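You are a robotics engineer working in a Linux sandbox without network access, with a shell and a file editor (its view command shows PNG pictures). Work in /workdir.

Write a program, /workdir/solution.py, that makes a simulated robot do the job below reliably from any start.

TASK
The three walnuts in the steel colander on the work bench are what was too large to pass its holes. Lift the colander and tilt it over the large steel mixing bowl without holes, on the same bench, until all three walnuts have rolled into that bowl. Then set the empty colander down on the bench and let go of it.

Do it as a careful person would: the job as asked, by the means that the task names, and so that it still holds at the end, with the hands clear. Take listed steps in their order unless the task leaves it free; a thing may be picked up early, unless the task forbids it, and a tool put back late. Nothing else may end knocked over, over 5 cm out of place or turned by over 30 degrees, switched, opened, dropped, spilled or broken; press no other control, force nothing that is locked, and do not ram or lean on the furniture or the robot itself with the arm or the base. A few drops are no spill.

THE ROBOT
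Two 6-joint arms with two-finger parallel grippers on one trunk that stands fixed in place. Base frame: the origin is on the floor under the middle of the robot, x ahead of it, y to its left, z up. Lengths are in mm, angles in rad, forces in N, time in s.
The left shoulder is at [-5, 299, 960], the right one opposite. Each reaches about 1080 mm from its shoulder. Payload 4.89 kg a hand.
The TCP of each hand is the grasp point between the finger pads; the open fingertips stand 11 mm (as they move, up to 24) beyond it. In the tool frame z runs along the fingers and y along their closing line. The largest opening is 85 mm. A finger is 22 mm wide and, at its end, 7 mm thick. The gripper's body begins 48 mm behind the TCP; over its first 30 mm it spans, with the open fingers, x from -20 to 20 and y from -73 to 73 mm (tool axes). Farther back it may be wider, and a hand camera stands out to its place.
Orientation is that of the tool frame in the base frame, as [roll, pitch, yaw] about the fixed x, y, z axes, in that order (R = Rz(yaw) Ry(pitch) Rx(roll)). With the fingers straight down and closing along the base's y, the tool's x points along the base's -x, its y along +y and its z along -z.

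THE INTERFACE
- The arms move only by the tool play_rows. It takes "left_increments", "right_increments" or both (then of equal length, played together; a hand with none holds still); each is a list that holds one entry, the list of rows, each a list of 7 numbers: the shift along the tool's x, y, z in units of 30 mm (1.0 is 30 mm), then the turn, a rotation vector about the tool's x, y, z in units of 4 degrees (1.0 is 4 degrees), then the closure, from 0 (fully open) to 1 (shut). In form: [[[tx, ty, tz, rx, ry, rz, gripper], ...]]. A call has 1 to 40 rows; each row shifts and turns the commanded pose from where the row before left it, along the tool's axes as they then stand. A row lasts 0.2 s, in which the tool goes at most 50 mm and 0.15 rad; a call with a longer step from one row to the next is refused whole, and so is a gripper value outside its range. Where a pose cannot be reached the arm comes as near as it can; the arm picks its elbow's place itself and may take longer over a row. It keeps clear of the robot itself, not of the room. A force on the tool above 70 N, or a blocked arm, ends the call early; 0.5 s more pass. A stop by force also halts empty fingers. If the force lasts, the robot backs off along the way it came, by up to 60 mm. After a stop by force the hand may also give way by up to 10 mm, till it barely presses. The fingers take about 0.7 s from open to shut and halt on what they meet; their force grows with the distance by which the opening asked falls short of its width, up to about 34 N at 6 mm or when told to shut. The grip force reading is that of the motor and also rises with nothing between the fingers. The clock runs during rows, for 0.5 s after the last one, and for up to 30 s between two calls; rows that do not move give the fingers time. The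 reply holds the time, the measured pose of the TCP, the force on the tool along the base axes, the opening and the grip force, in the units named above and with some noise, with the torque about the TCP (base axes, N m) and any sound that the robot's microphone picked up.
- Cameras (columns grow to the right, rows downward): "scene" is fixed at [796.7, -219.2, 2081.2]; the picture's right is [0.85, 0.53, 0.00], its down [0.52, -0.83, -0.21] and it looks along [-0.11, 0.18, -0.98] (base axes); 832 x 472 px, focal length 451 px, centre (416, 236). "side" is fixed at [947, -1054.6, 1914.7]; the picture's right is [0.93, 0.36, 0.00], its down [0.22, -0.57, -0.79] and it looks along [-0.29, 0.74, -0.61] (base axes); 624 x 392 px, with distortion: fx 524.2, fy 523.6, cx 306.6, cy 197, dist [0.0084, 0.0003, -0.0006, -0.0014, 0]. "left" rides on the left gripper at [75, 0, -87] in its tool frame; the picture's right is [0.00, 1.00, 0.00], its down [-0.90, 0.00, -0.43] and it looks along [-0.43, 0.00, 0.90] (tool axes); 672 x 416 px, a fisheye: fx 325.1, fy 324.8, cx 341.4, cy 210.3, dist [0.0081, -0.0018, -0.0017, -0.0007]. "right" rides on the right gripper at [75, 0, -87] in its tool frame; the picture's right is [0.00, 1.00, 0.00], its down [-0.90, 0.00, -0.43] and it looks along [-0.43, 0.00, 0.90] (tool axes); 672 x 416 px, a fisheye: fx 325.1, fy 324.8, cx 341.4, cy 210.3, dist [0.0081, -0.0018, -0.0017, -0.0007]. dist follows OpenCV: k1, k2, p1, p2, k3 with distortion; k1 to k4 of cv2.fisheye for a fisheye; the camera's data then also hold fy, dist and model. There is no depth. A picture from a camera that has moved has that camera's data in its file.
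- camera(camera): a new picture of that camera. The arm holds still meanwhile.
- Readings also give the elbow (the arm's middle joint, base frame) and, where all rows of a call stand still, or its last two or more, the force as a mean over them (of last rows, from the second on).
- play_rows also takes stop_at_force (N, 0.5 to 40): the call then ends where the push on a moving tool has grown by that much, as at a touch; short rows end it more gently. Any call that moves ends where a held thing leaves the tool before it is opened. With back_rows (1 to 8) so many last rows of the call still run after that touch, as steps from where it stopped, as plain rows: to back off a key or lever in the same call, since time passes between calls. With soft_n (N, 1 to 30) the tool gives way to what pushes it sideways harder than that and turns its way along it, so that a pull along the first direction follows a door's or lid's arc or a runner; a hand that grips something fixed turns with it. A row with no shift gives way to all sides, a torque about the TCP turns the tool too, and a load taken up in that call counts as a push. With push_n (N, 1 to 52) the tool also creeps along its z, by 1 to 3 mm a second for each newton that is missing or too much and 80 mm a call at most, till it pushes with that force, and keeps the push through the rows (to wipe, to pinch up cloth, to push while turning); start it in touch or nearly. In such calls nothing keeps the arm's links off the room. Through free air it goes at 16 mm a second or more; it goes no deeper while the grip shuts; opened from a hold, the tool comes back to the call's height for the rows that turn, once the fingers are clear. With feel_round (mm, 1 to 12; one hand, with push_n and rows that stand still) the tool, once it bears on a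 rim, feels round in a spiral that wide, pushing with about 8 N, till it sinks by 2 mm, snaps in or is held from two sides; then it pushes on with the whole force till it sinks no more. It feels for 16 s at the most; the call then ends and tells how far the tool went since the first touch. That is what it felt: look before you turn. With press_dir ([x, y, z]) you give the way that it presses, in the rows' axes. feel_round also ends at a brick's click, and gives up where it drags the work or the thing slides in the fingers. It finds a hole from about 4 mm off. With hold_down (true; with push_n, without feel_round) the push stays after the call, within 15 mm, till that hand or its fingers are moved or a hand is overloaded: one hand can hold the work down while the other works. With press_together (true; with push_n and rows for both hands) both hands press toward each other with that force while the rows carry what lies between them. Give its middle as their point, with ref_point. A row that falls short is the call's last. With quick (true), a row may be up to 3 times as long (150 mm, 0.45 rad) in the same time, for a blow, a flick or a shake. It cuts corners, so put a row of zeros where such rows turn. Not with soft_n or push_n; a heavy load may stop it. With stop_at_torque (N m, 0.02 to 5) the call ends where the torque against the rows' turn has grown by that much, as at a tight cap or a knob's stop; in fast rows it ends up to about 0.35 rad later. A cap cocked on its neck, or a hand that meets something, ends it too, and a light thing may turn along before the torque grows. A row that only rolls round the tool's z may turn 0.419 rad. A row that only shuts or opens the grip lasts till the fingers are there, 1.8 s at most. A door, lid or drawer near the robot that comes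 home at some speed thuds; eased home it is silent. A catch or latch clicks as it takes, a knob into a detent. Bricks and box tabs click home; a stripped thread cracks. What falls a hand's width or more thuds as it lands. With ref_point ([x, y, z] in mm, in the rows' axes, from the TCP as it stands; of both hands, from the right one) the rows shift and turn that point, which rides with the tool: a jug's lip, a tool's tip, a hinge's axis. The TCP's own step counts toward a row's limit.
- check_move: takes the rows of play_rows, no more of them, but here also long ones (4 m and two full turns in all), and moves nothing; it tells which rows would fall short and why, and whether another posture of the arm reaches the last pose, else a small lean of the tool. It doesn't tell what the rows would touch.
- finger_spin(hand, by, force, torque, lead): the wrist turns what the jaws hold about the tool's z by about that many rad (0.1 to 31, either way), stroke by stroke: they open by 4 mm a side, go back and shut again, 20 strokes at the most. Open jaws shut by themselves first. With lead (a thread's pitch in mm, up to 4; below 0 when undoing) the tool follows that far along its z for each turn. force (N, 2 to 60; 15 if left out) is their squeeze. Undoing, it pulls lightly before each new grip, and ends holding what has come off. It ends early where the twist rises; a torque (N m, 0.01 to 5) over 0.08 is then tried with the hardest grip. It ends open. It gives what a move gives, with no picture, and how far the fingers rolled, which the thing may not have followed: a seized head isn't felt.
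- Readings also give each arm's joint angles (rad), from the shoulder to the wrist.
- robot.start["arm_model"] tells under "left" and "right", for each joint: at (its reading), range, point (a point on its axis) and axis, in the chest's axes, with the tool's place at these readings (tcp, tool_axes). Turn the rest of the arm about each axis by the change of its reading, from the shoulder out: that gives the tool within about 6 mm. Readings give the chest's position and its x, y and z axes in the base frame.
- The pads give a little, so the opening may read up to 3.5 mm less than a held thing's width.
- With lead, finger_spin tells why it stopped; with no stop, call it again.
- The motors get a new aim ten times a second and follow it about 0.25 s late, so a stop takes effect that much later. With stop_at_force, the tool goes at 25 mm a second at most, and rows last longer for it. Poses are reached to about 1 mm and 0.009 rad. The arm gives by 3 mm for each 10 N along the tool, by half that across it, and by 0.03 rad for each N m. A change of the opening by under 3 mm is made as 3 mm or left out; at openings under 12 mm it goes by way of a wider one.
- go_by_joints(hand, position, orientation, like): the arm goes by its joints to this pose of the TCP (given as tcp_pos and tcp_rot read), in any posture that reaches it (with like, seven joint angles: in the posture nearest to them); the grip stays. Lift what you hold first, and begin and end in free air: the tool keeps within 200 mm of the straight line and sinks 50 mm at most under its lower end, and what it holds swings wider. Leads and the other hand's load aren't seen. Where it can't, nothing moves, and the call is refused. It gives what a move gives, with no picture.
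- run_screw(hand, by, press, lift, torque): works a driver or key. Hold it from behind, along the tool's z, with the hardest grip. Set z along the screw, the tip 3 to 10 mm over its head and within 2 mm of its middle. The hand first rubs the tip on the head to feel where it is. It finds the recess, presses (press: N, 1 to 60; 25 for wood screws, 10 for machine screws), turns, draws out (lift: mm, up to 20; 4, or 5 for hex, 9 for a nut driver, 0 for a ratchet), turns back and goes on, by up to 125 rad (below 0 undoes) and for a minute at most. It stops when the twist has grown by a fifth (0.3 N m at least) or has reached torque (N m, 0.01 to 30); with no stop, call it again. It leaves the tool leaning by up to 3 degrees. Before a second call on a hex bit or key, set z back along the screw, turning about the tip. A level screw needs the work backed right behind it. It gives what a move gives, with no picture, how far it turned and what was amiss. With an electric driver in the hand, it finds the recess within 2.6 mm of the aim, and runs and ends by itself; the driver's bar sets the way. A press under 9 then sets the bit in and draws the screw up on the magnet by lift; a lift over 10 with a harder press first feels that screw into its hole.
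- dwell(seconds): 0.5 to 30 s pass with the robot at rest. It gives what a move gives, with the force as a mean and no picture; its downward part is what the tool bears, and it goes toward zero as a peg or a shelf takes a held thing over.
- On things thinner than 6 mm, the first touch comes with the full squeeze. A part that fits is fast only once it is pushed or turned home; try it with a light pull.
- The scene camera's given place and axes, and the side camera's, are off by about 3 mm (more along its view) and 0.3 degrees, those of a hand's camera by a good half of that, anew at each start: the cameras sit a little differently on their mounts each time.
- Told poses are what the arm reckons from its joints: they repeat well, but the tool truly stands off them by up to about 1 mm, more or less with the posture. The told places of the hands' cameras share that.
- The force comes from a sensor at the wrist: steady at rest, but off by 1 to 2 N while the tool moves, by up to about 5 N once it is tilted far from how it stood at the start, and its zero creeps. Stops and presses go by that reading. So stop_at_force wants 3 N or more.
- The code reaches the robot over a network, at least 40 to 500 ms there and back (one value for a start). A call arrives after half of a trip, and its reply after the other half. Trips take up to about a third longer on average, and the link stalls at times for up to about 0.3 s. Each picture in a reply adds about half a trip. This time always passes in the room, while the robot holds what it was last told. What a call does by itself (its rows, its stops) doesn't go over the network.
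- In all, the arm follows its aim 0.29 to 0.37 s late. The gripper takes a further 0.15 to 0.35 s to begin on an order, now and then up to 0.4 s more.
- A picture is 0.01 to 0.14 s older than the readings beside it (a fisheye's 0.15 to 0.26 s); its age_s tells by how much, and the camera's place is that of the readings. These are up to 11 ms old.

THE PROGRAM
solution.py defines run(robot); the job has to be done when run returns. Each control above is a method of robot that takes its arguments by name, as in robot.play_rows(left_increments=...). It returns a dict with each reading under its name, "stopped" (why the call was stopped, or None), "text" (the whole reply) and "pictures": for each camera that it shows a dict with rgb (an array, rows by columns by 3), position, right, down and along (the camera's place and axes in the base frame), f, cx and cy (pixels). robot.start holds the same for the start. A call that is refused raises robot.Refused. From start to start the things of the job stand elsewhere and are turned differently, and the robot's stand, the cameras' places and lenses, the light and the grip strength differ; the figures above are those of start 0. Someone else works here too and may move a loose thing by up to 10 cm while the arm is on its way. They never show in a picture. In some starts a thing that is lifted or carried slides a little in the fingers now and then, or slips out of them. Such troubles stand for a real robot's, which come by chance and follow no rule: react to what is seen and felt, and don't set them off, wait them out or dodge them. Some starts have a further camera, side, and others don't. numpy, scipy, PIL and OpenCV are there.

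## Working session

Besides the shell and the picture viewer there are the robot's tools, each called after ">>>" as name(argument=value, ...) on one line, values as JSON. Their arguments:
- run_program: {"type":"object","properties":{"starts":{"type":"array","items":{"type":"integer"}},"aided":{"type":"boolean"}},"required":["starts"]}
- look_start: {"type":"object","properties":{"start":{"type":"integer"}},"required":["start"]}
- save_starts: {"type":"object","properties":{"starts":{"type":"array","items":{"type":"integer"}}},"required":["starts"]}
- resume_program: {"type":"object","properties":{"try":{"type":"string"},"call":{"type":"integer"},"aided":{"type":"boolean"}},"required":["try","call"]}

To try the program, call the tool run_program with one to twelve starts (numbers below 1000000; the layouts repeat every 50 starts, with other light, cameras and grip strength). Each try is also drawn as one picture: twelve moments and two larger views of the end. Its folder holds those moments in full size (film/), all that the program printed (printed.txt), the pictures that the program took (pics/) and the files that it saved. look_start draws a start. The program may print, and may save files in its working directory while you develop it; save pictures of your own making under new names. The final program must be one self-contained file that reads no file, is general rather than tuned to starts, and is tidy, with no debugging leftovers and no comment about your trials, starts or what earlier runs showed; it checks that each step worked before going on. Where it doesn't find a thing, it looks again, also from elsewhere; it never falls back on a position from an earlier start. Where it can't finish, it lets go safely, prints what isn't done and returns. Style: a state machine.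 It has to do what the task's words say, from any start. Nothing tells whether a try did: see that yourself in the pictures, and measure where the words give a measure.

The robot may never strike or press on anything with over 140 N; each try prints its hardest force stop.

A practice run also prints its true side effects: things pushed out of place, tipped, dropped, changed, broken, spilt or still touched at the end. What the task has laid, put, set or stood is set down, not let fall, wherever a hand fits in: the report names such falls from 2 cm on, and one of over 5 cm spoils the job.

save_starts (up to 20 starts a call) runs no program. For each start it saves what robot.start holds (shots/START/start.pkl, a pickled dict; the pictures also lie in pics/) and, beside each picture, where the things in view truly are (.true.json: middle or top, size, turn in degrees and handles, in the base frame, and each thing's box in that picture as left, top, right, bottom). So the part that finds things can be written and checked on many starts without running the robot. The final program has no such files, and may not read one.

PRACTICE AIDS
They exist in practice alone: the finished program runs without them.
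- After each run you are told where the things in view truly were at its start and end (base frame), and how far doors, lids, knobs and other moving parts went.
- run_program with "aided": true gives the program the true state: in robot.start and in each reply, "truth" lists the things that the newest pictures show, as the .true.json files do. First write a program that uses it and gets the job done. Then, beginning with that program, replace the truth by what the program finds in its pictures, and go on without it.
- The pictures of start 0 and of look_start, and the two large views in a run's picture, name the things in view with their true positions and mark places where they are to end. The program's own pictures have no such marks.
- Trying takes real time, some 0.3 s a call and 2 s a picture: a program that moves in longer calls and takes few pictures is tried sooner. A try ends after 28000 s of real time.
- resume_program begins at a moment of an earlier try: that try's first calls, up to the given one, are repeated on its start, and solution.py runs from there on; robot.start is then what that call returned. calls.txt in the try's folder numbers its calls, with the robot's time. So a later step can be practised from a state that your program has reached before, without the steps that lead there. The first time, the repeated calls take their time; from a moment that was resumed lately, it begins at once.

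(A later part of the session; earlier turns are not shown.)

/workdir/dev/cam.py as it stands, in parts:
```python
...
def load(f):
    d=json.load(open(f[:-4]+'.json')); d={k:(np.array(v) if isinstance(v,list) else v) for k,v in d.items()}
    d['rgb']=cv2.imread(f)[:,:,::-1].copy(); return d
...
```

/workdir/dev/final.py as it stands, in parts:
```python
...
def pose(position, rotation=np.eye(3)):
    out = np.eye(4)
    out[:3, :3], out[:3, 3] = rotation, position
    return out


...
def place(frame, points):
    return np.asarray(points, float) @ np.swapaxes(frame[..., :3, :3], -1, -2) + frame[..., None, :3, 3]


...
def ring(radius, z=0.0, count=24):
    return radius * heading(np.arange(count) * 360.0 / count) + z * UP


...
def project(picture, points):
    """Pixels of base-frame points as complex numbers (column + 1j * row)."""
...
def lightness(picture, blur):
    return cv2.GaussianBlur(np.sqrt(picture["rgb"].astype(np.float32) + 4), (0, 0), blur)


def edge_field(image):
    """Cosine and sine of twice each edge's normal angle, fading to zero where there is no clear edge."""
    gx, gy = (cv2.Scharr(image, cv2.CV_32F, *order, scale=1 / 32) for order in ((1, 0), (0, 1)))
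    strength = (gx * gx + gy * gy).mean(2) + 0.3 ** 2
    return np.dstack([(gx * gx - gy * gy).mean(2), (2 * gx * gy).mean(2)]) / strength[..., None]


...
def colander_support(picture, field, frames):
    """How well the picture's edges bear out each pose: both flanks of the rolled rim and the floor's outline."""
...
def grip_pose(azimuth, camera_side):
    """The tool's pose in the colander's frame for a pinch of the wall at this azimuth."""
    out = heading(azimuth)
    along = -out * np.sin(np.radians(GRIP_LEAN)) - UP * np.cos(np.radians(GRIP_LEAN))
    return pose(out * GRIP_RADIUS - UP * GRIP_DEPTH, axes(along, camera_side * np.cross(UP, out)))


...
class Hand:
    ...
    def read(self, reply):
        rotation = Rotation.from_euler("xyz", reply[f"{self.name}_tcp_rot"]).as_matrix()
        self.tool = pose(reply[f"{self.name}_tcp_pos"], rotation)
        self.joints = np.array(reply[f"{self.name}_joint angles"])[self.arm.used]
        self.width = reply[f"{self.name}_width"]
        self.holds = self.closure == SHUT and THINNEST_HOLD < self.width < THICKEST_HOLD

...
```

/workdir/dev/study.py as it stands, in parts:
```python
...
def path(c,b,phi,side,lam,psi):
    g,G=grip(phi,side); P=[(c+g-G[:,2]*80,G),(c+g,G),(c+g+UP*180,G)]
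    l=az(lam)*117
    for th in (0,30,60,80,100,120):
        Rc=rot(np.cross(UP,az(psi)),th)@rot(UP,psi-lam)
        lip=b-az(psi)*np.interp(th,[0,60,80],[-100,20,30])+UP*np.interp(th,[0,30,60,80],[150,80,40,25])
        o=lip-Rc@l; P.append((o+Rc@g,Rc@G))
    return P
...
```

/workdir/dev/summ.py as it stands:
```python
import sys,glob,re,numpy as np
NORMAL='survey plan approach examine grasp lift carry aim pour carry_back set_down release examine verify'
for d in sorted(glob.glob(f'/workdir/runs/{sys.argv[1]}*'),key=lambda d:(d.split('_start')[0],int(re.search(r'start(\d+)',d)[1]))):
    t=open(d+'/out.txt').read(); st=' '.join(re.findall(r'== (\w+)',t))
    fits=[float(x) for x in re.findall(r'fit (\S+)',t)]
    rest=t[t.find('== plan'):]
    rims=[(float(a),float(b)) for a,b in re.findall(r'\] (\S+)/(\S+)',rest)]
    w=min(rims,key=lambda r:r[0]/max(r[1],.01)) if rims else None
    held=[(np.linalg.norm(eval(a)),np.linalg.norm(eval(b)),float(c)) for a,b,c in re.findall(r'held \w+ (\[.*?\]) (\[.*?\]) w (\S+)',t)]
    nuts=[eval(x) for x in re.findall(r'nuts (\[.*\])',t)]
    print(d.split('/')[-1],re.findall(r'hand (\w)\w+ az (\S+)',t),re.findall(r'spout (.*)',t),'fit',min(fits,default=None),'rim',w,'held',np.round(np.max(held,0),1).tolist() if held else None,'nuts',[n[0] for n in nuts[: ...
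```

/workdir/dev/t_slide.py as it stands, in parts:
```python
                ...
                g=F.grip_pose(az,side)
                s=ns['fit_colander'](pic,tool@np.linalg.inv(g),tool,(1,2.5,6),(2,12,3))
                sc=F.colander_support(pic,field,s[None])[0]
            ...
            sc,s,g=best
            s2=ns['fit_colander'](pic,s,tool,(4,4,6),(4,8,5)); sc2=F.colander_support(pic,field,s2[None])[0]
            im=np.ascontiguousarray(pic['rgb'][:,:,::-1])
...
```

>>> run_program(starts=[86,163,56,606,709,812,914,1019,1123,1227,1329,1432])

```text
start 86: the program ran to its end; ended at 87 s after 50 calls; force stops 0; side effects: none; picture: runs/019_start86/film.png
truly, at the start (base frame, mm): colander middle [780.0, -200.0, 972.0], turned 0.0 degrees; mixer bowl middle [793.0, 164.0, 985.0], turned 86.0 degrees; walnut middle [804.0, -186.0, 945.0], turned -90.0 degrees; walnut middle [748.0, -187.0, 944.0], turned -88.0 degrees; walnut middle [784.0, -225.0, 945.0], turned -87.0 degrees
truly, at the end (base frame, mm): colander middle [773.0, -207.0, 972.0], turned -4.0 degrees; mixer bowl middle [793.0, 164.0, 985.0], turned 86.0 degrees; walnut middle [809.0, 148.0, 929.0], turned 51.0 degrees; walnut middle [772.0, 125.0, 929.0], turned 129.0 degrees; walnut middle [779.0, 168.0, 929.0], turned -178.0 degrees
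truly, parts that move: waffle iron switch slides from 0 (shut) to 12 (open) mm: 0 at the start, 0 to 0 on the way, 0 at the end; top coffee drawer slides from 0 (shut) to 430 (open) mm: 0 at the start, 0 to 0 on the way, 0 at the end; egg boiler switch slides from 0 (shut) to 12 (open) mm: 0 at the start, 0 to 0 on the way, 0 at the end; egg boiler lid turns from 0 (shut) to 105 (open) degrees: -0 at the start, -0 to -0 on the way, -0 at the end
Done: the walnuts are in the bowl and the empty colander stands on the bench.

start 163: the program ran to its end; ended at 71 s after 50 calls; force stops 0; side effects: none; picture: runs/019_start163/film.png
truly, at the start (base frame, mm): colander middle [730.0, -250.0, 972.0], turned 0.0 degrees; mixer bowl middle [706.0, 63.0, 985.0], turned 177.0 degrees; walnut middle [754.0, -236.0, 945.0], turned -90.0 degrees; walnut middle [698.0, -237.0, 944.0], turned -88.0 degrees; walnut middle [734.0, -275.0, 945.0], turned -87.0 degrees
truly, at the end (base frame, mm): colander middle [728.0, -251.0, 972.0], turned 0.0 degrees; mixer bowl middle [706.0, 63.0, 985.0], turned 177.0 degrees; walnut middle [702.0, 77.0, 930.0], turned -31.0 degrees; walnut middle [755.0, 68.0, 933.0], turned 88.0 degrees; walnut middle [733.0, 89.0, 931.0], turned 33.0 degrees
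truly, parts that move: waffle iron switch slides from 0 (shut) to 12 (open) mm: 0 at the start, 0 to 0 on the way, 0 at the end; egg boiler switch slides from 0 (shut) to 12 (open) mm: 0 at the start, 0 to 0 on the way, 0 at the end; egg boiler lid turns from 0 (shut) to 105 (open) degrees: -0 at the start, -0 to -0 on the way, -0 at the end
Done: the walnuts are in the bowl and the empty colander stands on the bench.

start 56: the program ran to its end; ended at 88 s after 57 calls; force stops 0; side effects: none; picture: runs/019_start56/film.png
truly, at the start (base frame, mm): colander middle [780.0, -200.0, 972.0], turned 0.0 degrees; mixer bowl middle [754.0, 79.0, 985.0], turned 158.0 degrees; walnut middle [804.0, -185.0, 945.0], turned -90.0 degrees; walnut middle [748.0, -187.0, 944.0], turned -88.0 degrees; walnut middle [784.0, -225.0, 945.0], turned -87.0 degrees
truly, at the end (base frame, mm): colander middle [785.0, -242.0, 972.0], turned 1.0 degrees; mixer bowl middle [754.0, 79.0, 985.0], turned 158.0 degrees; walnut middle [749.0, 46.0, 933.0], turned -100.0 degrees; walnut middle [749.0, 77.0, 931.0], turned 19.0 degrees; walnut middle [778.0, 66.0, 930.0], turned -7.0 degrees
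truly, parts that move: top coffee drawer slides from 0 (shut) to 430 (open) mm: 0 at the start, 0 to 0 on the way, 0 at the end; waffle iron switch slides from 0 (shut) to 12 (open) mm: 0 at the start, 0 to 0 on the way, 0 at the end; egg boiler switch slides from 0 (shut) to 12 (open) mm: 0 at the start, 0 to 0 on the way, 0 at the end; egg boiler lid turns from 0 (shut) to 105 (open) degrees: -0 at the start, -0 to -0 on the way, -0 at the end
Done: the walnuts are in the bowl and the empty colander stands on the bench.

start 606: the program ran to its end; ended at 71 s after 50 calls; force stops 0; side effects: none; picture: runs/019_start606/film.png
truly, at the start (base frame, mm): colander middle [780.0, -200.0, 972.0], turned 0.0 degrees; mixer bowl middle [754.0, 79.0, 985.0], turned 158.0 degrees; walnut middle [804.0, -186.0, 945.0], turned -90.0 degrees; walnut middle [748.0, -187.0, 944.0], turned -88.0 degrees; walnut middle [784.0, -225.0, 945.0], turned -87.0 degrees
truly, at the end (base frame, mm): colander middle [756.0, -230.0, 972.0], turned -9.0 degrees; mixer bowl middle [754.0, 79.0, 985.0], turned 158.0 degrees; walnut middle [775.0, 98.0, 929.0], turned -44.0 degrees; walnut middle [763.0, 65.0, 928.0], turned 49.0 degrees; walnut middle [788.0, 44.0, 930.0], turned -76.0 degrees
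truly, parts that move: top coffee drawer slides from 0 (shut) to 430 (open) mm: 0 at the start, 0 to 0 on the way, 0 at the end; waffle iron switch slides from 0 (shut) to 12 (open) mm: 0 at the start, 0 to 0 on the way, 0 at the end; egg boiler switch slides from 0 (shut) to 12 (open) mm: 0 at the start, 0 to 0 on the way, 0 at the end; egg boiler lid turns from 0 (shut) to 105 (open) degrees: -0 at the start, -0 to -0 on the way, -0 at the end; waffle iron lid turns from 0 (shut) to 100 (open) degrees: -0 at the start, -0 to -0 on the way, -0 at the end
Done: the walnuts are in the bowl and the empty colander stands on the bench.

start 709: the program ran to its end; ended at 69 s after 50 calls; force stops 0; side effects: none; picture: runs/019_start709/film.png
truly, at the start (base frame, mm): colander middle [780.0, -150.0, 972.0], turned 0.0 degrees; mixer bowl middle [756.0, 154.0, 985.0], turned -59.0 degrees; walnut middle [804.0, -136.0, 945.0], turned -90.0 degrees; walnut middle [748.0, -137.0, 944.0], turned -88.0 degrees; walnut middle [784.0, -175.0, 945.0], turned -87.0 degrees
truly, at the end (base frame, mm): colander middle [777.0, -152.0, 972.0], turned 1.0 degrees; mixer bowl middle [756.0, 154.0, 985.0], turned -59.0 degrees; walnut middle [744.0, 202.0, 930.0], turned 160.0 degrees; walnut middle [775.0, 152.0, 930.0], turned 18.0 degrees; walnut middle [723.0, 180.0, 932.0], turned 108.0 degrees
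truly, parts that move: waffle iron switch slides from 0 (shut) to 12 (open) mm: 0 at the start, 0 to 0 on the way, 0 at the end; top coffee drawer slides from 0 (shut) to 430 (open) mm: 0 at the start, 0 to 0 on the way, 0 at the end; egg boiler switch slides from 0 (shut) to 12 (open) mm: 0 at the start, 0 to 0 on the way, 0 at the end; egg boiler lid turns from 0 (shut) to 105 (open) degrees: -0 at the start, -0 to -0 on the way, -0 at the end
Done: the walnuts are in the bowl and the empty colander stands on the bench.

start 812: the program ran to its end; ended at 89 s after 60 calls; force stops 0; side effects: none; picture: runs/019_start812/film.png
truly, at the start (base frame, mm): colander middle [680.0, -250.0, 972.0], turned 0.0 degrees; mixer bowl middle [631.0, 112.0, 985.0], turned 96.0 degrees; walnut middle [704.0, -236.0, 945.0], turned -90.0 degrees; walnut middle [648.0, -237.0, 944.0], turned -88.0 degrees; walnut middle [684.0, -275.0, 945.0], turned -87.0 degrees
truly, at the end (base frame, mm): colander middle [675.0, -248.0, 972.0], turned -1.0 degrees; mixer bowl middle [631.0, 112.0, 985.0], turned 96.0 degrees; walnut middle [614.0, 91.0, 930.0], turned -73.0 degrees; walnut middle [653.0, 108.0, 930.0], turned 75.0 degrees; walnut middle [630.0, 123.0, 933.0], turned -80.0 degrees
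truly, parts that move: egg boiler switch slides from 0 (shut) to 12 (open) mm: 0 at the start, 0 to 0 on the way, 0 at the end; egg boiler lid turns from 0 (shut) to 105 (open) degrees: -0 at the start, -0 to -0 on the way, -0 at the end; waffle iron lid turns from 0 (shut) to 100 (open) degrees: -0 at the start, -0 to -0 on the way, -0 at the end; waffle iron switch slides from 0 (shut) to 12 (open) mm: 0 at the start, 0 to 0 on the way, 0 at the end
Done: the walnuts are in the bowl and the empty colander stands on the bench.

start 914: the program ran to its end; ended at 67 s after 50 calls; force stops 0; side effects: none; picture: runs/019_start914/film.png
truly, at the start (base frame, mm): colander middle [730.0, -150.0, 972.0], turned 0.0 degrees; mixer bowl middle [701.0, 227.0, 985.0], turned -4.0 degrees; walnut middle [754.0, -136.0, 945.0], turned -90.0 degrees; walnut middle [698.0, -137.0, 944.0], turned -88.0 degrees; walnut middle [734.0, -175.0, 945.0], turned -87.0 degrees
truly, at the end (base frame, mm): colander middle [728.0, -151.0, 972.0], turned -1.0 degrees; mixer bowl middle [701.0, 227.0, 985.0], turned -4.0 degrees; walnut middle [661.0, 222.0, 930.0], turned 162.0 degrees; walnut middle [687.0, 249.0, 929.0], turned 61.0 degrees; walnut middle [713.0, 232.0, 931.0], turned -91.0 degrees
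truly, parts that move: waffle iron switch slides from 0 (shut) to 12 (open) mm: 0 at the start, 0 to 0 on the way, 0 at the end; top baking drawer slides from 0 (shut) to 430 (open) mm: 0 at the start, 0 to 0 on the way, 0 at the end; frother button slides from 0 (shut) to 3 (open) mm: -0 at the start, -0 to -0 on the way, -0 at the end; egg boiler switch slides from 0 (shut) to 12 (open) mm: 0 at the start, 0 to 0 on the way, 0 at the end; egg boiler lid turns from 0 (shut) to 105 (open) degrees: -0 at the start, -0 to -0 on the way, -0 at the end
Done: the walnuts are in the bowl and the empty colander stands on the bench.

start 1019: the program ran to its end; ended at 84 s after 50 calls; force stops 0; side effects: none; picture: runs/019_start1019/film.png
truly, at the start (base frame, mm): colander middle [730.0, -250.0, 972.0], turned 0.0 degrees; mixer bowl middle [706.0, 63.0, 985.0], turned -87.0 degrees; walnut middle [754.0, -235.0, 945.0], turned -90.0 degrees; walnut middle [698.0, -237.0, 944.0], turned -88.0 degrees; walnut middle [734.0, -275.0, 945.0], turned -87.0 degrees
truly, at the end (base frame, mm): colander middle [732.0, -248.0, 972.0], turned 3.0 degrees; mixer bowl middle [706.0, 63.0, 985.0], turned -87.0 degrees; walnut middle [705.0, 63.0, 930.0], turned 115.0 degrees; walnut middle [683.0, 90.0, 929.0], turned 113.0 degrees; walnut middle [719.0, 104.0, 931.0], turned -61.0 degrees
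truly, parts that move: waffle iron switch slides from 0 (shut) to 12 (open) mm: 0 at the start, 0 to 0 on the way, 0 at the end; egg boiler switch slides from 0 (shut) to 12 (open) mm: 0 at the start, 0 to 0 on the way, 0 at the end; egg boiler lid turns from 0 (shut) to 105 (open) degrees: -0 at the start, -0 to -0 on the way, -0 at the end
Done: the walnuts are in the bowl and the empty colander stands on the bench.

start 1123: the program ran to its end; ended at 72 s after 50 calls; force stops 0; side effects: none; picture: runs/019_start1123/film.png
truly, at the start (base frame, mm): colander middle [730.0, -150.0, 972.0], turned 0.0 degrees; mixer bowl middle [722.0, 203.0, 985.0], turned -94.0 degrees; walnut middle [754.0, -136.0, 945.0], turned -90.0 degrees; walnut middle [698.0, -137.0, 944.0], turned -88.0 degrees; walnut middle [734.0, -175.0, 945.0], turned -87.0 degrees
truly, at the end (base frame, mm): colander middle [726.0, -148.0, 972.0], turned -1.0 degrees; mixer bowl middle [722.0, 203.0, 985.0], turned -94.0 degrees; walnut middle [744.0, 236.0, 925.0], turned 94.0 degrees; walnut middle [706.0, 238.0, 929.0], turned 101.0 degrees; walnut middle [740.0, 198.0, 931.0], turned 72.0 degrees
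truly, parts that move: waffle iron switch slides from 0 (shut) to 12 (open) mm: 0 at the start, 0 to 0 on the way, 0 at the end; top baking drawer slides from 0 (shut) to 430 (open) mm: 0 at the start, 0 to 0 on the way, 0 at the end; frother button slides from 0 (shut) to 3 (open) mm: -0 at the start, -0 to -0 on the way, -0 at the end; egg boiler switch slides from 0 (shut) to 12 (open) mm: 0 at the start, 0 to 0 on the way, 0 at the end; egg boiler lid turns from 0 (shut) to 105 (open) degrees: -0 at the start, -0 to -0 on the way, -0 at the end
Done: the walnuts are in the bowl and the empty colander stands on the bench.

start 1227: the program ran to its end; ended at 74 s after 50 calls; force stops 0; side effects: none; picture: runs/019_start1227/film.png
truly, at the start (base frame, mm): colander middle [680.0, -150.0, 972.0], turned 0.0 degrees; mixer bowl middle [657.0, 217.0, 985.0], turned 4.0 degrees; walnut middle [704.0, -136.0, 945.0], turned -90.0 degrees; walnut middle [648.0, -137.0, 944.0], turned -88.0 degrees; walnut middle [684.0, -175.0, 945.0], turned -87.0 degrees
truly, at the end (base frame, mm): colander middle [678.0, -150.0, 972.0], turned -1.0 degrees; mixer bowl middle [657.0, 217.0, 985.0], turned 4.0 degrees; walnut middle [633.0, 221.0, 930.0], turned -72.0 degrees; walnut middle [611.0, 203.0, 928.0], turned -93.0 degrees; walnut middle [661.0, 235.0, 931.0], turned -131.0 degrees
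truly, parts that move: waffle iron switch slides from 0 (shut) to 12 (open) mm: 0 at the start, 0 to 0 on the way, 0 at the end; top baking drawer slides from 0 (shut) to 430 (open) mm: 0 at the start, 0 to 0 on the way, 0 at the end; frother button slides from 0 (shut) to 3 (open) mm: -0 at the start, -0 to -0 on the way, -0 at the end; egg boiler switch slides from 0 (shut) to 12 (open) mm: 0 at the start, 0 to 0 on the way, 0 at the end; egg boiler lid turns from 0 (shut) to 105 (open) degrees: -0 at the start, -0 to -0 on the way, -0 at the end
Done: the walnuts are in the bowl and the empty colander stands on the bench.

start 1329: the program ran to its end; ended at 84 s after 50 calls; force stops 0; side effects: none; picture: runs/019_start1329/film.png
truly, at the start (base frame, mm): colander middle [730.0, -150.0, 972.0], turned 0.0 degrees; mixer bowl middle [700.0, 246.0, 985.0], turned 1.0 degrees; walnut middle [754.0, -136.0, 945.0], turned -90.0 degrees; walnut middle [698.0, -137.0, 944.0], turned -88.0 degrees; walnut middle [734.0, -175.0, 945.0], turned -87.0 degrees
truly, at the end (base frame, mm): colander middle [727.0, -151.0, 972.0], turned -1.0 degrees; mixer bowl middle [700.0, 246.0, 985.0], turned 1.0 degrees; walnut middle [658.0, 256.0, 929.0], turned -155.0 degrees; walnut middle [697.0, 265.0, 928.0], turned 22.0 degrees; walnut middle [685.0, 221.0, 929.0], turned -21.0 degrees
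truly, parts that move: waffle iron switch slides from 0 (shut) to 12 (open) mm: 0 at the start, 0 to 0 on the way, 0 at the end; top baking drawer slides from 0 (shut) to 430 (open) mm: 0 at the start, 0 to 0 on the way, 0 at the end; frother button slides from 0 (shut) to 3 (open) mm: -0 at the start, -0 to -0 on the way, -0 at the end; egg boiler lid turns from 0 (shut) to 105 (open) degrees: -0 at the start, -0 to -0 on the way, -0 at the end
Done: the walnuts are in the bowl and the empty colander stands on the bench.

start 1432: the program ran to its end; ended at 71 s after 50 calls; force stops 0; side effects: none; picture: runs/019_start1432/film.png
truly, at the start (base frame, mm): colander middle [730.0, -150.0, 972.0], turned 0.0 degrees; mixer bowl middle [686.0, 309.0, 985.0], turned 180.0 degrees; walnut middle [754.0, -136.0, 945.0], turned -90.0 degrees; walnut middle [698.0, -137.0, 944.0], turned -88.0 degrees; walnut middle [734.0, -175.0, 945.0], turned -87.0 degrees
truly, at the end (base frame, mm): colander middle [729.0, -151.0, 972.0], turned -1.0 degrees; mixer bowl middle [686.0, 309.0, 985.0], turned 180.0 degrees; walnut middle [703.0, 310.0, 934.0], turned -102.0 degrees; walnut middle [675.0, 297.0, 928.0], turned 132.0 degrees; walnut middle [732.0, 313.0, 930.0], turned -169.0 degrees
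truly, parts that move: waffle iron switch slides from 0 (shut) to 12 (open) mm: 0 at the start, 0 to 0 on the way, 0 at the end; top baking drawer slides from 0 (shut) to 430 (open) mm: 0 at the start, 0 to 0 on the way, 0 at the end; egg boiler lid turns from 0 (shut) to 105 (open) degrees: -0 at the start, -0 to -0 on the way, -0 at the end
Done: the walnuts are in the bowl and the empty colander stands on the bench.
```

```bash
cd /workdir; python3 dev/summ.py 019; for s in 56 606; do echo; echo $s; sed -n '/== lift/,$p' runs/019_start$s/out.txt | cut -c1-190; done
```

```text
019_start56 [('l', '150')] ['[-70.0, -151.0]'] fit 0.12 rim (0.97, 0.39) held [3.0, 7.9, 4.8] nuts [0.14, 0.13] [0.86, 0.1] 
      survey plan approach examine grasp lift carry aim pour carry_back set_down carry_back set_down release examine verify
019_start86 [('l', '130')] ['[-90.0, -151.0]'] fit 0.11 rim (0.81, 0.35) held [6.3, 12.9, 4.8] nuts [0.17, 0.09] [0.61, 0.17] 
019_start163 [('l', '130')] ['[-90.0, -152.0]'] fit 0.2 rim (0.76, 0.43) held [3.4, 7.9, 4.8] nuts [0.17, 0.12] [0.67, 0.37] 
019_start606 [('l', '150')] ['[-70.0, -152.0]'] fit 0.12 rim (0.88, 0.37) held [3.9, 10.4, 4.1] nuts [0.15, 0.08] [0.85, 0.39] 
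019_start709 [('l', '130')] ['[-90.0, -150.0]'] fit 0.19 rim (1.05, 0.44) held [2.6, 8.2, 4.3] nuts [0.15, 0.15] [0.62, 0.23] 
019_start812 [('l', '130')] ['[-70.0, -171.0]'] fit 0.25 rim (1.04, 0.37) held [3.9, 2.5, 4.3] nuts [0.24, 0.12, 1.08, 0.93] [0.43, 0.18] 
019_start914 [('l', '110')] ['[-90.0, -151.0]'] fit 0.24 rim (0.88, 0.42) held [3.1, 2.0, 4.4] nuts [0.12, 0.11] [0.56, 0.12] 
019_start1019 [('l', '130')] ['[-90.0, -152.0]'] fit 0.16 rim (0.81, 0.37) held [1.9, 12.2, 4.4] nuts [0.14, 0.28] [0.95, 0.06] 
019_start1123 [('l', '110')] ['[-90.0, -151.0]'] fit 0.24 rim (0.73, 0.34) held [3.9, 2.6, 4.9] nuts [0.08, 0.14] [0.77, 0.53] 
019_start1227 [('l', '110')] ['[-90.0, -151.0]'] fit 0.24 rim (0.69, 0.34) held [2.4, 1.5, 4.3] nuts [0.13, 0.11] [1.0, 0.27] 
019_start1329 [('l', '110')] ['[-90.0, -150.0]'] fit 0.24 rim (0.92, 0.37) held [2.5, 1.7, 4.3] nuts [0.22, 0.13] [0.79, 0.26] 
019_start1432 [('l', '110')] ['[-90.0, -151.0]'] fit 0.25 rim (0.62, 0.33) held [2.7, 1.4, 4.3] nuts [0.12, 0.13] [0.78, 0.05] 

56
== lift t=17.0
   left t=20.6 at [700.0, -156.0, 1161.0] err [1.3, 0.5] F [0.5, 1.9, -4.5] T [-0.01, 0.36, -0.22] w 3.9  
   fit 0.23 [-0.2, 0.4, 0.1, 0.1, -0.1, -0.1]
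   held True [0.2, -1.0, -0.5] [-0.1, 0.9, 0.3] w 3.9
== carry t=20.6
   left t=28.4 at [890.0, 218.0, 1259.0] err [0.4, 0.5] F [1.4, 2.3, -5.6] T [0.01, 0.06, -0.2] w 3.9  
   spout [-70.0, -151.0]
== aim t=28.4
   left t=29.5 at [890.0, 217.0, 1258.0] err [1.0, 0.3] F [1.5, 2.9, -5.6] T [-0.05, 0.1, -0.23] w 3.9  
   fit 0.27 [0.1, 0.1, 0.3, 0.4, -0.1, -0.1]
   held True [-0.1, -0.4, -1.6] [-0.7, 1.0, 0.4] w 3.9
   rim R100 [769.0, 72.0, 1061.0] 0.97/0.39
   left t=32.8 at [853.0, 199.0, 1263.0] err [0.9, 0.3] F [2.3, 3.3, -5.4] T [0.01, 0.16, -0.29] w 3.9  
   fit 0.26 [0.0, 0.1, -0.2, 0.3, 0.0, 0.1]
   held True [-0.0, -0.2, 1.1] [-0.5, -0.3, -0.4] w 3.9
   rim R100 [769.0, 71.0, 1061.0] 0.96/0.35
== pour t=32.8
   left t=38.6 at [744.0, 135.0, 1286.0] err [1.7, 0.2] F [4.1, 2.8, -7.0] T [0.22, -0.13, -0.2] w 3.9  thud
   fit 0.22 [0.2, 0.0, -0.1, 0.6, 0.6, 0.5]
   held True [-0.3, -0.0, 0.4] [-1.1, -7.7, -1.6] w 3.9
   nuts [0.14, 0.12, 0.11, 0.1, 0.08]
== carry_back t=40.0
   left t=43.4 at [892.0, 220.0, 1259.0] err [0.8, 0.3] F [2.1, 3.0, -5.3] T [-0.07, 0.08, -0.32] w 4.4  
   left t=50.8 at [701.0, -158.0, 1163.0] err [2.2, 0.6] F [0.8, 2.2, -4.2] T [-0.02, 0.39, -0.22] w 4.4  
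   fit 0.12 [0.0, -1.1, -0.2, 0.6, -0.1, -0.2]
   held True [-0.0, 2.8, 1.0] [-1.2, 0.8, 0.6] w 4.4
   rim R100 [768.0, 70.0, 1061.0] 1.00/0.30
== set_down t=50.8
   left t=58.8 at [684.0, -149.0, 1022.0] err [1.6, 0.6] F [0.3, 1.1, -3.5] T [0.11, 0.3, -0.04] w 3.9  
   left t=60.4 at [685.0, -149.0, 1018.0] err [26.5, 0.8] F [0.6, 1.0, -2.0] T [0.08, 0.01, -0.02] w 3.9 stopped in row 5 (left hand): the force on the tool changed by as much as was asked; 
== carry_back t=60.4
   left t=64.6 at [702.0, -199.0, 1159.0] err [1.7, 0.9] F [0.6, 2.1, -3.7] T [0.0, 0.39, -0.2] w 4.8  
   fit 0.25 [0.2, 0.4, 0.4, 0.1, 0.2, 0.4]
   held True [-0.0, -0.9, -2.7] [-0.1, -2.9, -1.1] w 4.8
   rim R100 [767.0, 71.0, 1061.0] 1.08/0.33
== set_down t=64.6
   left t=71.8 at [690.0, -190.0, 1026.0] err [1.0, 0.3] F [0.6, 1.6, -3.8] T [-0.03, 0.38, -0.07] w 4.8  
   left t=74.6 at [689.0, -190.0, 1011.0] err [14.9, 0.4] F [0.8, 0.9, -1.5] T [-0.08, 0.26, -0.06] w 4.8 stopped in row 11 (left hand): the force on the tool changed by as much as was asked
== release t=74.6
   left t=76.5 at [690.0, -190.0, 1011.0] err [1.1, 0.0] F [0.4, 0.9, -0.4] T [-0.11, 0.02, -0.04] w 42.8  
   left t=78.7 at [663.0, -181.0, 1107.0] err [0.6, 0.0] F [0.7, 0.9, -1.1] T [-0.13, 0.04, -0.08] w 42.8  
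== examine t=78.7
   rim R118 [785.0, -244.0, 1036.0] 1.90/0.32
   fit 0.57 [-0.1, 0.1, 0.1, 0.1, 0.2, -0.0]
   rim R100 [767.0, 71.0, 1062.0] 1.08/0.32
   nuts [0.13, 0.1, 0.09, 0.09, 0.09]
   standing [784.0, -243.0, 1037.0] yaw 1 tilt 0 bowl [767.0, 71.0, 1062.0] cpu 0.4
== verify t=78.7
   left t=83.4 at [750.0, 79.0, 1172.0] err [1.6, 0.3] F [0.4, 0.7, -0.6] T [-0.1, 0.01, -0.03] w 42.8  
   rim R100 [769.0, 72.0, 1062.0] 1.50/0.36
   nuts [1.01, 0.87, 0.86, 0.1, -0.07]
   left t=87.9 at [540.0, 479.0, 1381.0] err [1.2, 0.2] F [-0.8, 0.7, -0.3] T [-0.06, -0.14, -0.02] w 42.8  

606
== lift t=16.7
   left t=20.2 at [698.0, -157.0, 1159.0] err [1.8, 0.5] F [-0.4, -0.6, -3.5] T [0.25, 0.39, 0.11] w 4.1  
   fit 0.25 [0.1, 0.8, 0.6, 0.1, 0.1, -0.2]
   held True [-0.1, -2.0, -3.4] [-0.2, -0.9, 0.7] w 4.1
== carry t=20.2
   left t=27.8 at [896.0, 216.0, 1258.0] err [0.8, 0.3] F [0.5, 0.1, -3.5] T [0.27, 0.16, 0.08] w 4.1  
   spout [-70.0, -152.0]
== aim t=27.8
   left t=28.9 at [896.0, 216.0, 1259.0] err [0.9, 0.4] F [0.3, -0.1, -3.7] T [0.27, 0.1, 0.07] w 4.1  
   fit 0.18 [0.0, 0.4, 0.6, 0.5, 0.8, 0.1]
   held True [0.5, -1.0, -3.5] [-1.0, -9.1, -0.4] w 4.1
   rim R100 [773.0, 75.0, 1058.0] 1.10/0.43
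   left t=32.1 at [859.0, 200.0, 1260.0] err [1.0, 0.6] F [0.0, 0.4, -3.1] T [0.18, 0.3, 0.05] w 4.1  
   fit 0.19 [0.1, 0.5, 0.4, 0.3, 0.8, 0.4]
   held True [0.2, -1.2, -2.2] [-0.5, -9.0, -1.1] w 4.1
   rim R100 [773.0, 76.0, 1058.0] 1.11/0.38
== pour t=32.1
   left t=37.4 at [747.0, 141.0, 1282.0] err [1.6, 0.2] F [0.6, 1.0, -2.1] T [0.16, 0.58, 0.04] w 4.1  thud, thud
   fit 0.15 [0.4, 0.4, 0.3, 0.4, 0.9, 0.4]
   held True [-0.1, -1.1, -1.8] [-0.8, -10.3, -1.3] w 4.1
   nuts [0.15, 0.12, 0.12, 0.12, 0.12]
== carry_back t=38.7
   left t=42.1 at [898.0, 220.0, 1257.0] err [0.3, 0.2] F [0.4, 0.2, -3.1] T [0.21, 0.18, 0.07] w 4.1  
   left t=49.5 at [699.0, -157.0, 1162.0] err [1.3, 0.3] F [0.3, 0.1, -3.0] T [0.19, 0.43, 0.02] w 4.1  
   fit 0.12 [-0.1, -1.0, 0.1, 0.1, -0.1, -0.9]
   held True [-0.0, 2.6, -0.8] [-0.2, 1.3, 2.6] w 4.1
   rim R100 [771.0, 74.0, 1058.0] 0.88/0.37
== set_down t=49.5
   left t=57.1 at [683.0, -147.0, 1020.0] err [0.5, 0.4] F [0.0, -0.5, -3.5] T [0.35, 0.29, 0.06] w 4.1  
   left t=58.8 at [683.0, -147.0, 1015.0] err [24.5, 0.6] F [0.8, -0.9, -1.2] T [0.36, 0.11, 0.07] w 4.1 stopped in row 6 (left hand): the force on the tool changed by as much as was asked; 
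== release t=58.8
   left t=60.7 at [683.0, -148.0, 1015.0] err [1.2, 0.7] F [0.0, -0.8, 0.2] T [0.09, 0.03, 0.06] w 42.8  
   left t=62.8 at [661.0, -132.0, 1111.0] err [0.6, 0.0] F [0.3, -0.2, -0.2] T [-0.01, 0.04, 0.02] w 42.8  
== examine t=62.8
   rim R118 [755.0, -230.0, 1033.0] 1.83/0.35
   fit 0.47 [-0.1, -0.3, -0.0, 0.0, -0.1, -0.1]
   rim R100 [772.0, 74.0, 1058.0] 1.05/0.39
   nuts [0.08, 0.08, 0.07, 0.07, 0.06]
   standing [754.0, -232.0, 1033.0] yaw -8 tilt 0 bowl [772.0, 74.0, 1058.0] cpu 0.4
== verify t=62.8
   left t=67.0 at [752.0, 84.0, 1168.0] err [1.6, 0.2] F [-0.1, -0.8, 0.3] T [0.13, 0.0, 0.02] w 42.8  
   rim R100 [770.0, 71.0, 1058.0] 1.62/0.38
   nuts [1.23, 0.89, 0.85, 0.39, 0.05]
   left t=71.2 at [538.0, 479.0, 1381.0] err [2.4, 0.4] F [-0.1, -1.2, 1.5] T [0.19, 0.06, 0.07] w 42.8  
```

```bash
cd /workdir/dev; sed -i "s/(1,2.5,6),(2,12,3))/(1,2.5,6),(2,12,3),-1)/; s/s2=ns\['fit_colander'\](pic,s,tool,(4,4,6),(4,8,5))/s2=ns['fit_colander'](pic,tool@F.pose((0,0,0),F.turn((0,1,0),13))@np.linalg.inv(g),tool,(2,2,4),(2,3,2),-1)/" t_slide.py; python3 t_slide.py 019_start56 019_start606 019_start86
```

```text
019_start56 pour 0.22 [-0.3 -0.   0.4] [-1.1 -7.7 -1.6]
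019_start56 pour 0.21 [ 0.4 -0.4 -0.8] [-1.5 -8.4 -1.4]
019_start56 carry_back 0.12 [-0.   2.8  1. ] [-1.2  0.8  0.6]
019_start56 carry_back 0.13 [-1.3 -0.4 -1. ] [ -0.8 -12.1  -1.4]
019_start56 carry_back 0.25 [-0.  -0.9 -2.7] [-0.1 -2.9 -1.1]
019_start56 carry_back 0.2 [ 0.8 -0.7 -2.1] [-0.4 -6.6  0.1]
019_start606 pour 0.15 [-0.1 -1.1 -1.8] [ -0.8 -10.3  -1.3]
019_start606 pour 0.15 [-0.3 -1.2 -1.9] [ -0.9 -10.3  -1.1]
019_start606 carry_back 0.12 [-0.   2.6 -0.8] [-0.2  1.3  2.6]
019_start606 carry_back 0.1 [-0.3 -1.6 -1.2] [ -0.  -13.9  -1.5]
019_start86 pour 0.19 [ 0.7 -0.8 -4.7] [ -2.2 -12.3  -3.1]
019_start86 pour 0.17 [-0.7 -0.3 -2.4] [ -1.5 -13.2  -1.7]
019_start86 carry_back 0.11 [ 0.5 -1.   3. ] [-0.3  9.4  5.4]
019_start86 carry_back 0.13 [-0.2 -1.2 -2.7] [  0.3 -16.9  -2.2]Traceback (most recent call last):
  File "/workdir/dev/t_slide.py", line 33, in <module>
    cv2.imwrite('/workdir/pics/slide.png',np.vstack([np.hstack(tiles[i:i+2]) for i in range(0,len(tiles),2)]))
                                          ~~~~~~~~~^^^^^^^^^^^^^^^^^^^^^^^^^^^^^^^^^^^^^^^^^^^^^^^^^^^^^^^^^^
    return _nx.concatenate(arrs, 0, dtype=dtype, casting=casting)
           ~~~~~~~~~~~~~~~^^^^^^^^^^^^^^^^^^^^^^^^^^^^^^^^^^^^^^^
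ValueError: all the input array dimensions except for the concatenation axis must match exactly, but along dimension 1, the array at index 0 has size 1344 and the array at index 3 has size 672
```

View /workdir/pics/slide.png

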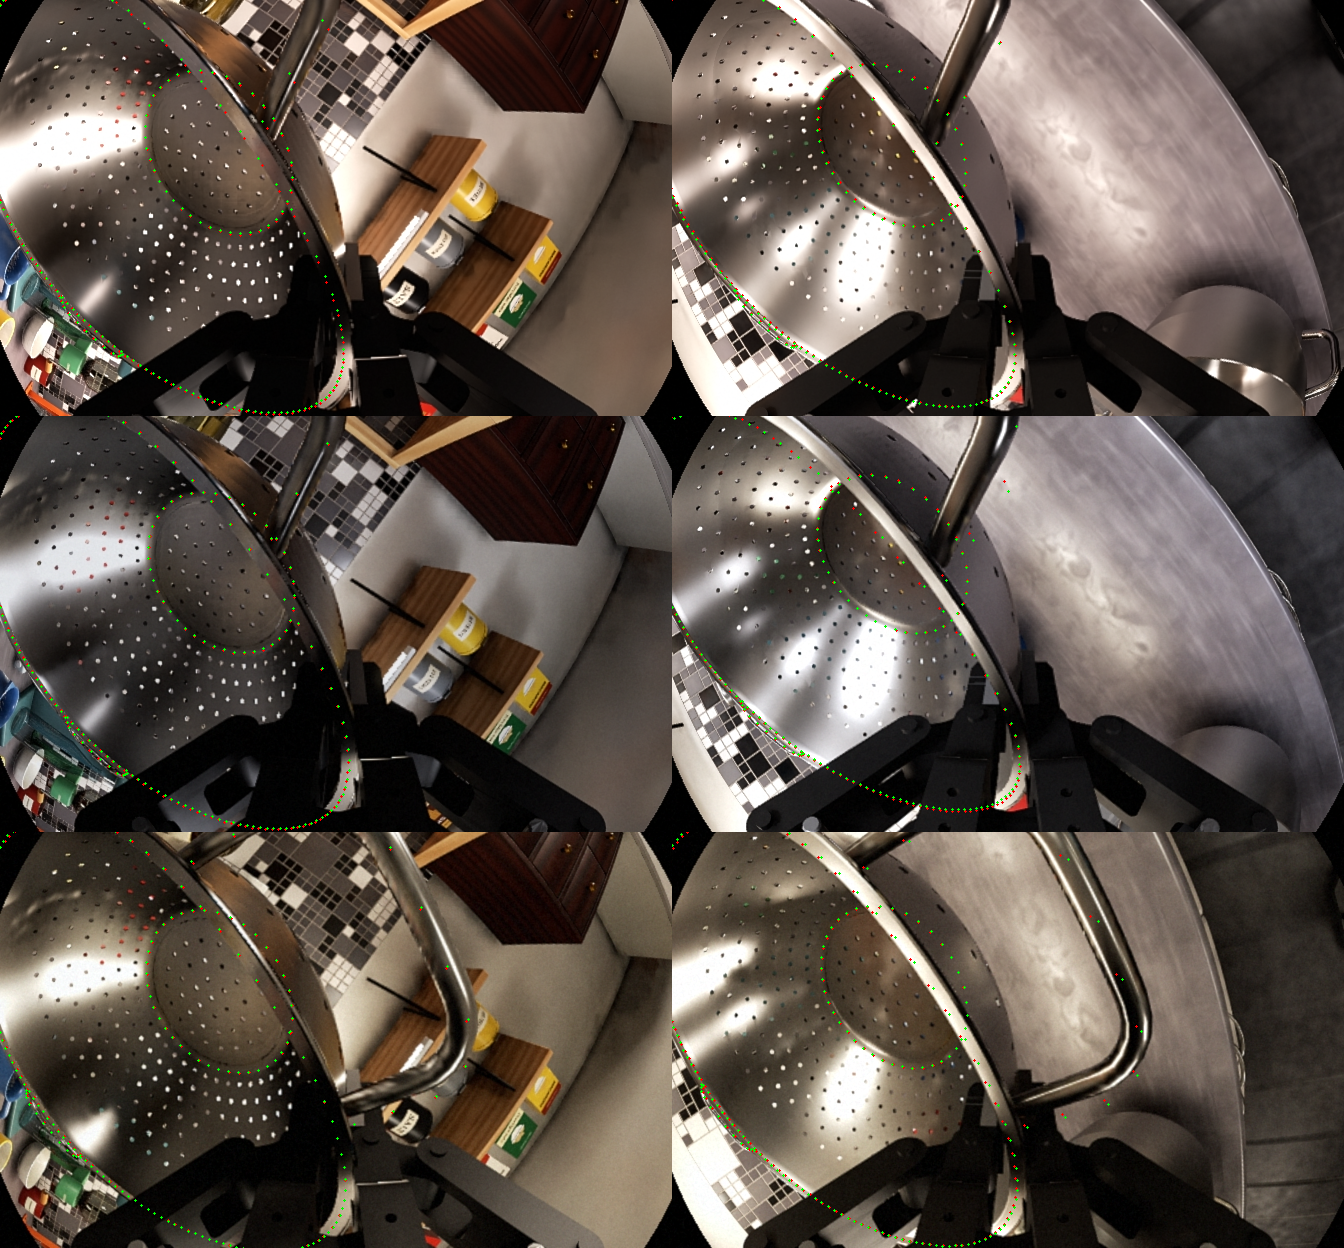

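```bash
cd /workdir/dev; cat > held_set.py <<'E'
import sys,glob,re,pickle,numpy as np,cv2,os
import final as F
from cam import load
from scipy.spatial.transform import Rotation
out=[]
for d in sorted(glob.glob('/workdir/runs/0[12]*')):
    if not (os.path.exists(d+'/out.txt') and os.path.exists(d+'/log.pkl')): continue
    t=open(d+'/out.txt').read()
    ev=[];az=hand=st=None
    L=t.split('\n')
    for i,l in enumerate(L):
        if m:=re.match(r'== (\w+)',l): st=m[1]
        if m:=re.search(r'hand (\w+) az (\S+)',l): hand,az=m[1],float(m[2])
        if m:=re.search(r'held (\w+) (\[.*?\]) (\[.*?\]) w (\S+)',l):
            f=re.search(r'fit (\S+)',L[i-1])
            ev.append(dict(state=st,hand=hand,az=az,t=eval(m[2]),r=eval(m[3]),w=float(m[4]),score=float(f[1]) if f else None))
    log=pickle.load(open(d+'/log.pkl','rb'))
    files=[f for f in sorted(glob.glob(d+'/pics/*.png')) if '/000_' not in f]
    if len(files)!=len(log): print('skip',d,len(files),len(log)); continue
    k=0
    for e,f in zip(log,files):
        if k<len(ev) and e['state']==ev[k]['state'] and e['cam']==ev[k]['hand']:
            x=ev[k];k+=1;h=x['hand'];R=e['last']
            if not 2<x['w']<12: continue
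            tool=F.pose(R[h+'_tcp_pos'],Rotation.from_euler('xyz',R[h+'_tcp_rot']).as_matrix())
            pic=load(f); field=cv2.GaussianBlur(F.edge_field(F.lightness(pic,1.0)),(0,0),2)
            D=F.pose(x['t'],Rotation.from_rotvec(np.radians(x['r'])).as_matrix())
            side=max((1,-1),key=lambda s:F.colander_support(pic,field,(tool@np.linalg.inv(F.grip_pose(x['az'],s)@D))[None])[0])
            out.append(dict(x,file=f,tool=tool,grip=F.grip_pose(x['az'],side),side=side,D=D))
print(len(out)); pickle.dump(out,open('held.pkl','wb'))
from collections import Counter
print(Counter((x['hand'],x['az'],x['side']) for x in out))
E
python3 held_set.py
cat > t_bead.py <<'E'
import pickle,numpy as np,cv2,final as F
from cam import load
H=[x for x in pickle.load(open('held.pkl','rb')) if x['state'] in('grasp','carry_back') and x['score']>0.25][::17][:4]
T=[]
for x in H:
    pic=load(x['file']); fr=(x['tool']@np.linalg.inv(x['grip']@x['D']))[None]
    im=cv2.resize((255*(pic['rgb'][:,:,::-1]/255.)**.6).astype('u1'),None,fx=1.6,fy=1.6)
    rim=F.place(fr,F.ring(115,-3,120)); px=F.project(pic,rim); a=1j*np.gradient(px,axis=1); a*=3*pic['f']/np.linalg.norm(rim-pic['position'],axis=2)/abs(a)
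    for p in np.r_[(px+a)[0],(px-a)[0]]: cv2.circle(im,(int(1.6*p.real),int(1.6*p.imag)),1,(0,255,0),-1)
    T.append(im[:,:680])
cv2.imwrite('/workdir/pics/bead.png',np.vstack([np.hstack(T[:2]),np.hstack(T[2:4])]))
E
python3 t_bead.py
```

```text
494
Counter({('left', 110.0, 1): 176, ('left', 130.0, 1): 162, ('left', 150.0, 1): 109, ('left', -150.0, -1): 24, ('right', -130.0, -1): 12, ('right', 110.0, 1): 8, ('right', 130.0, 1): 3})
```

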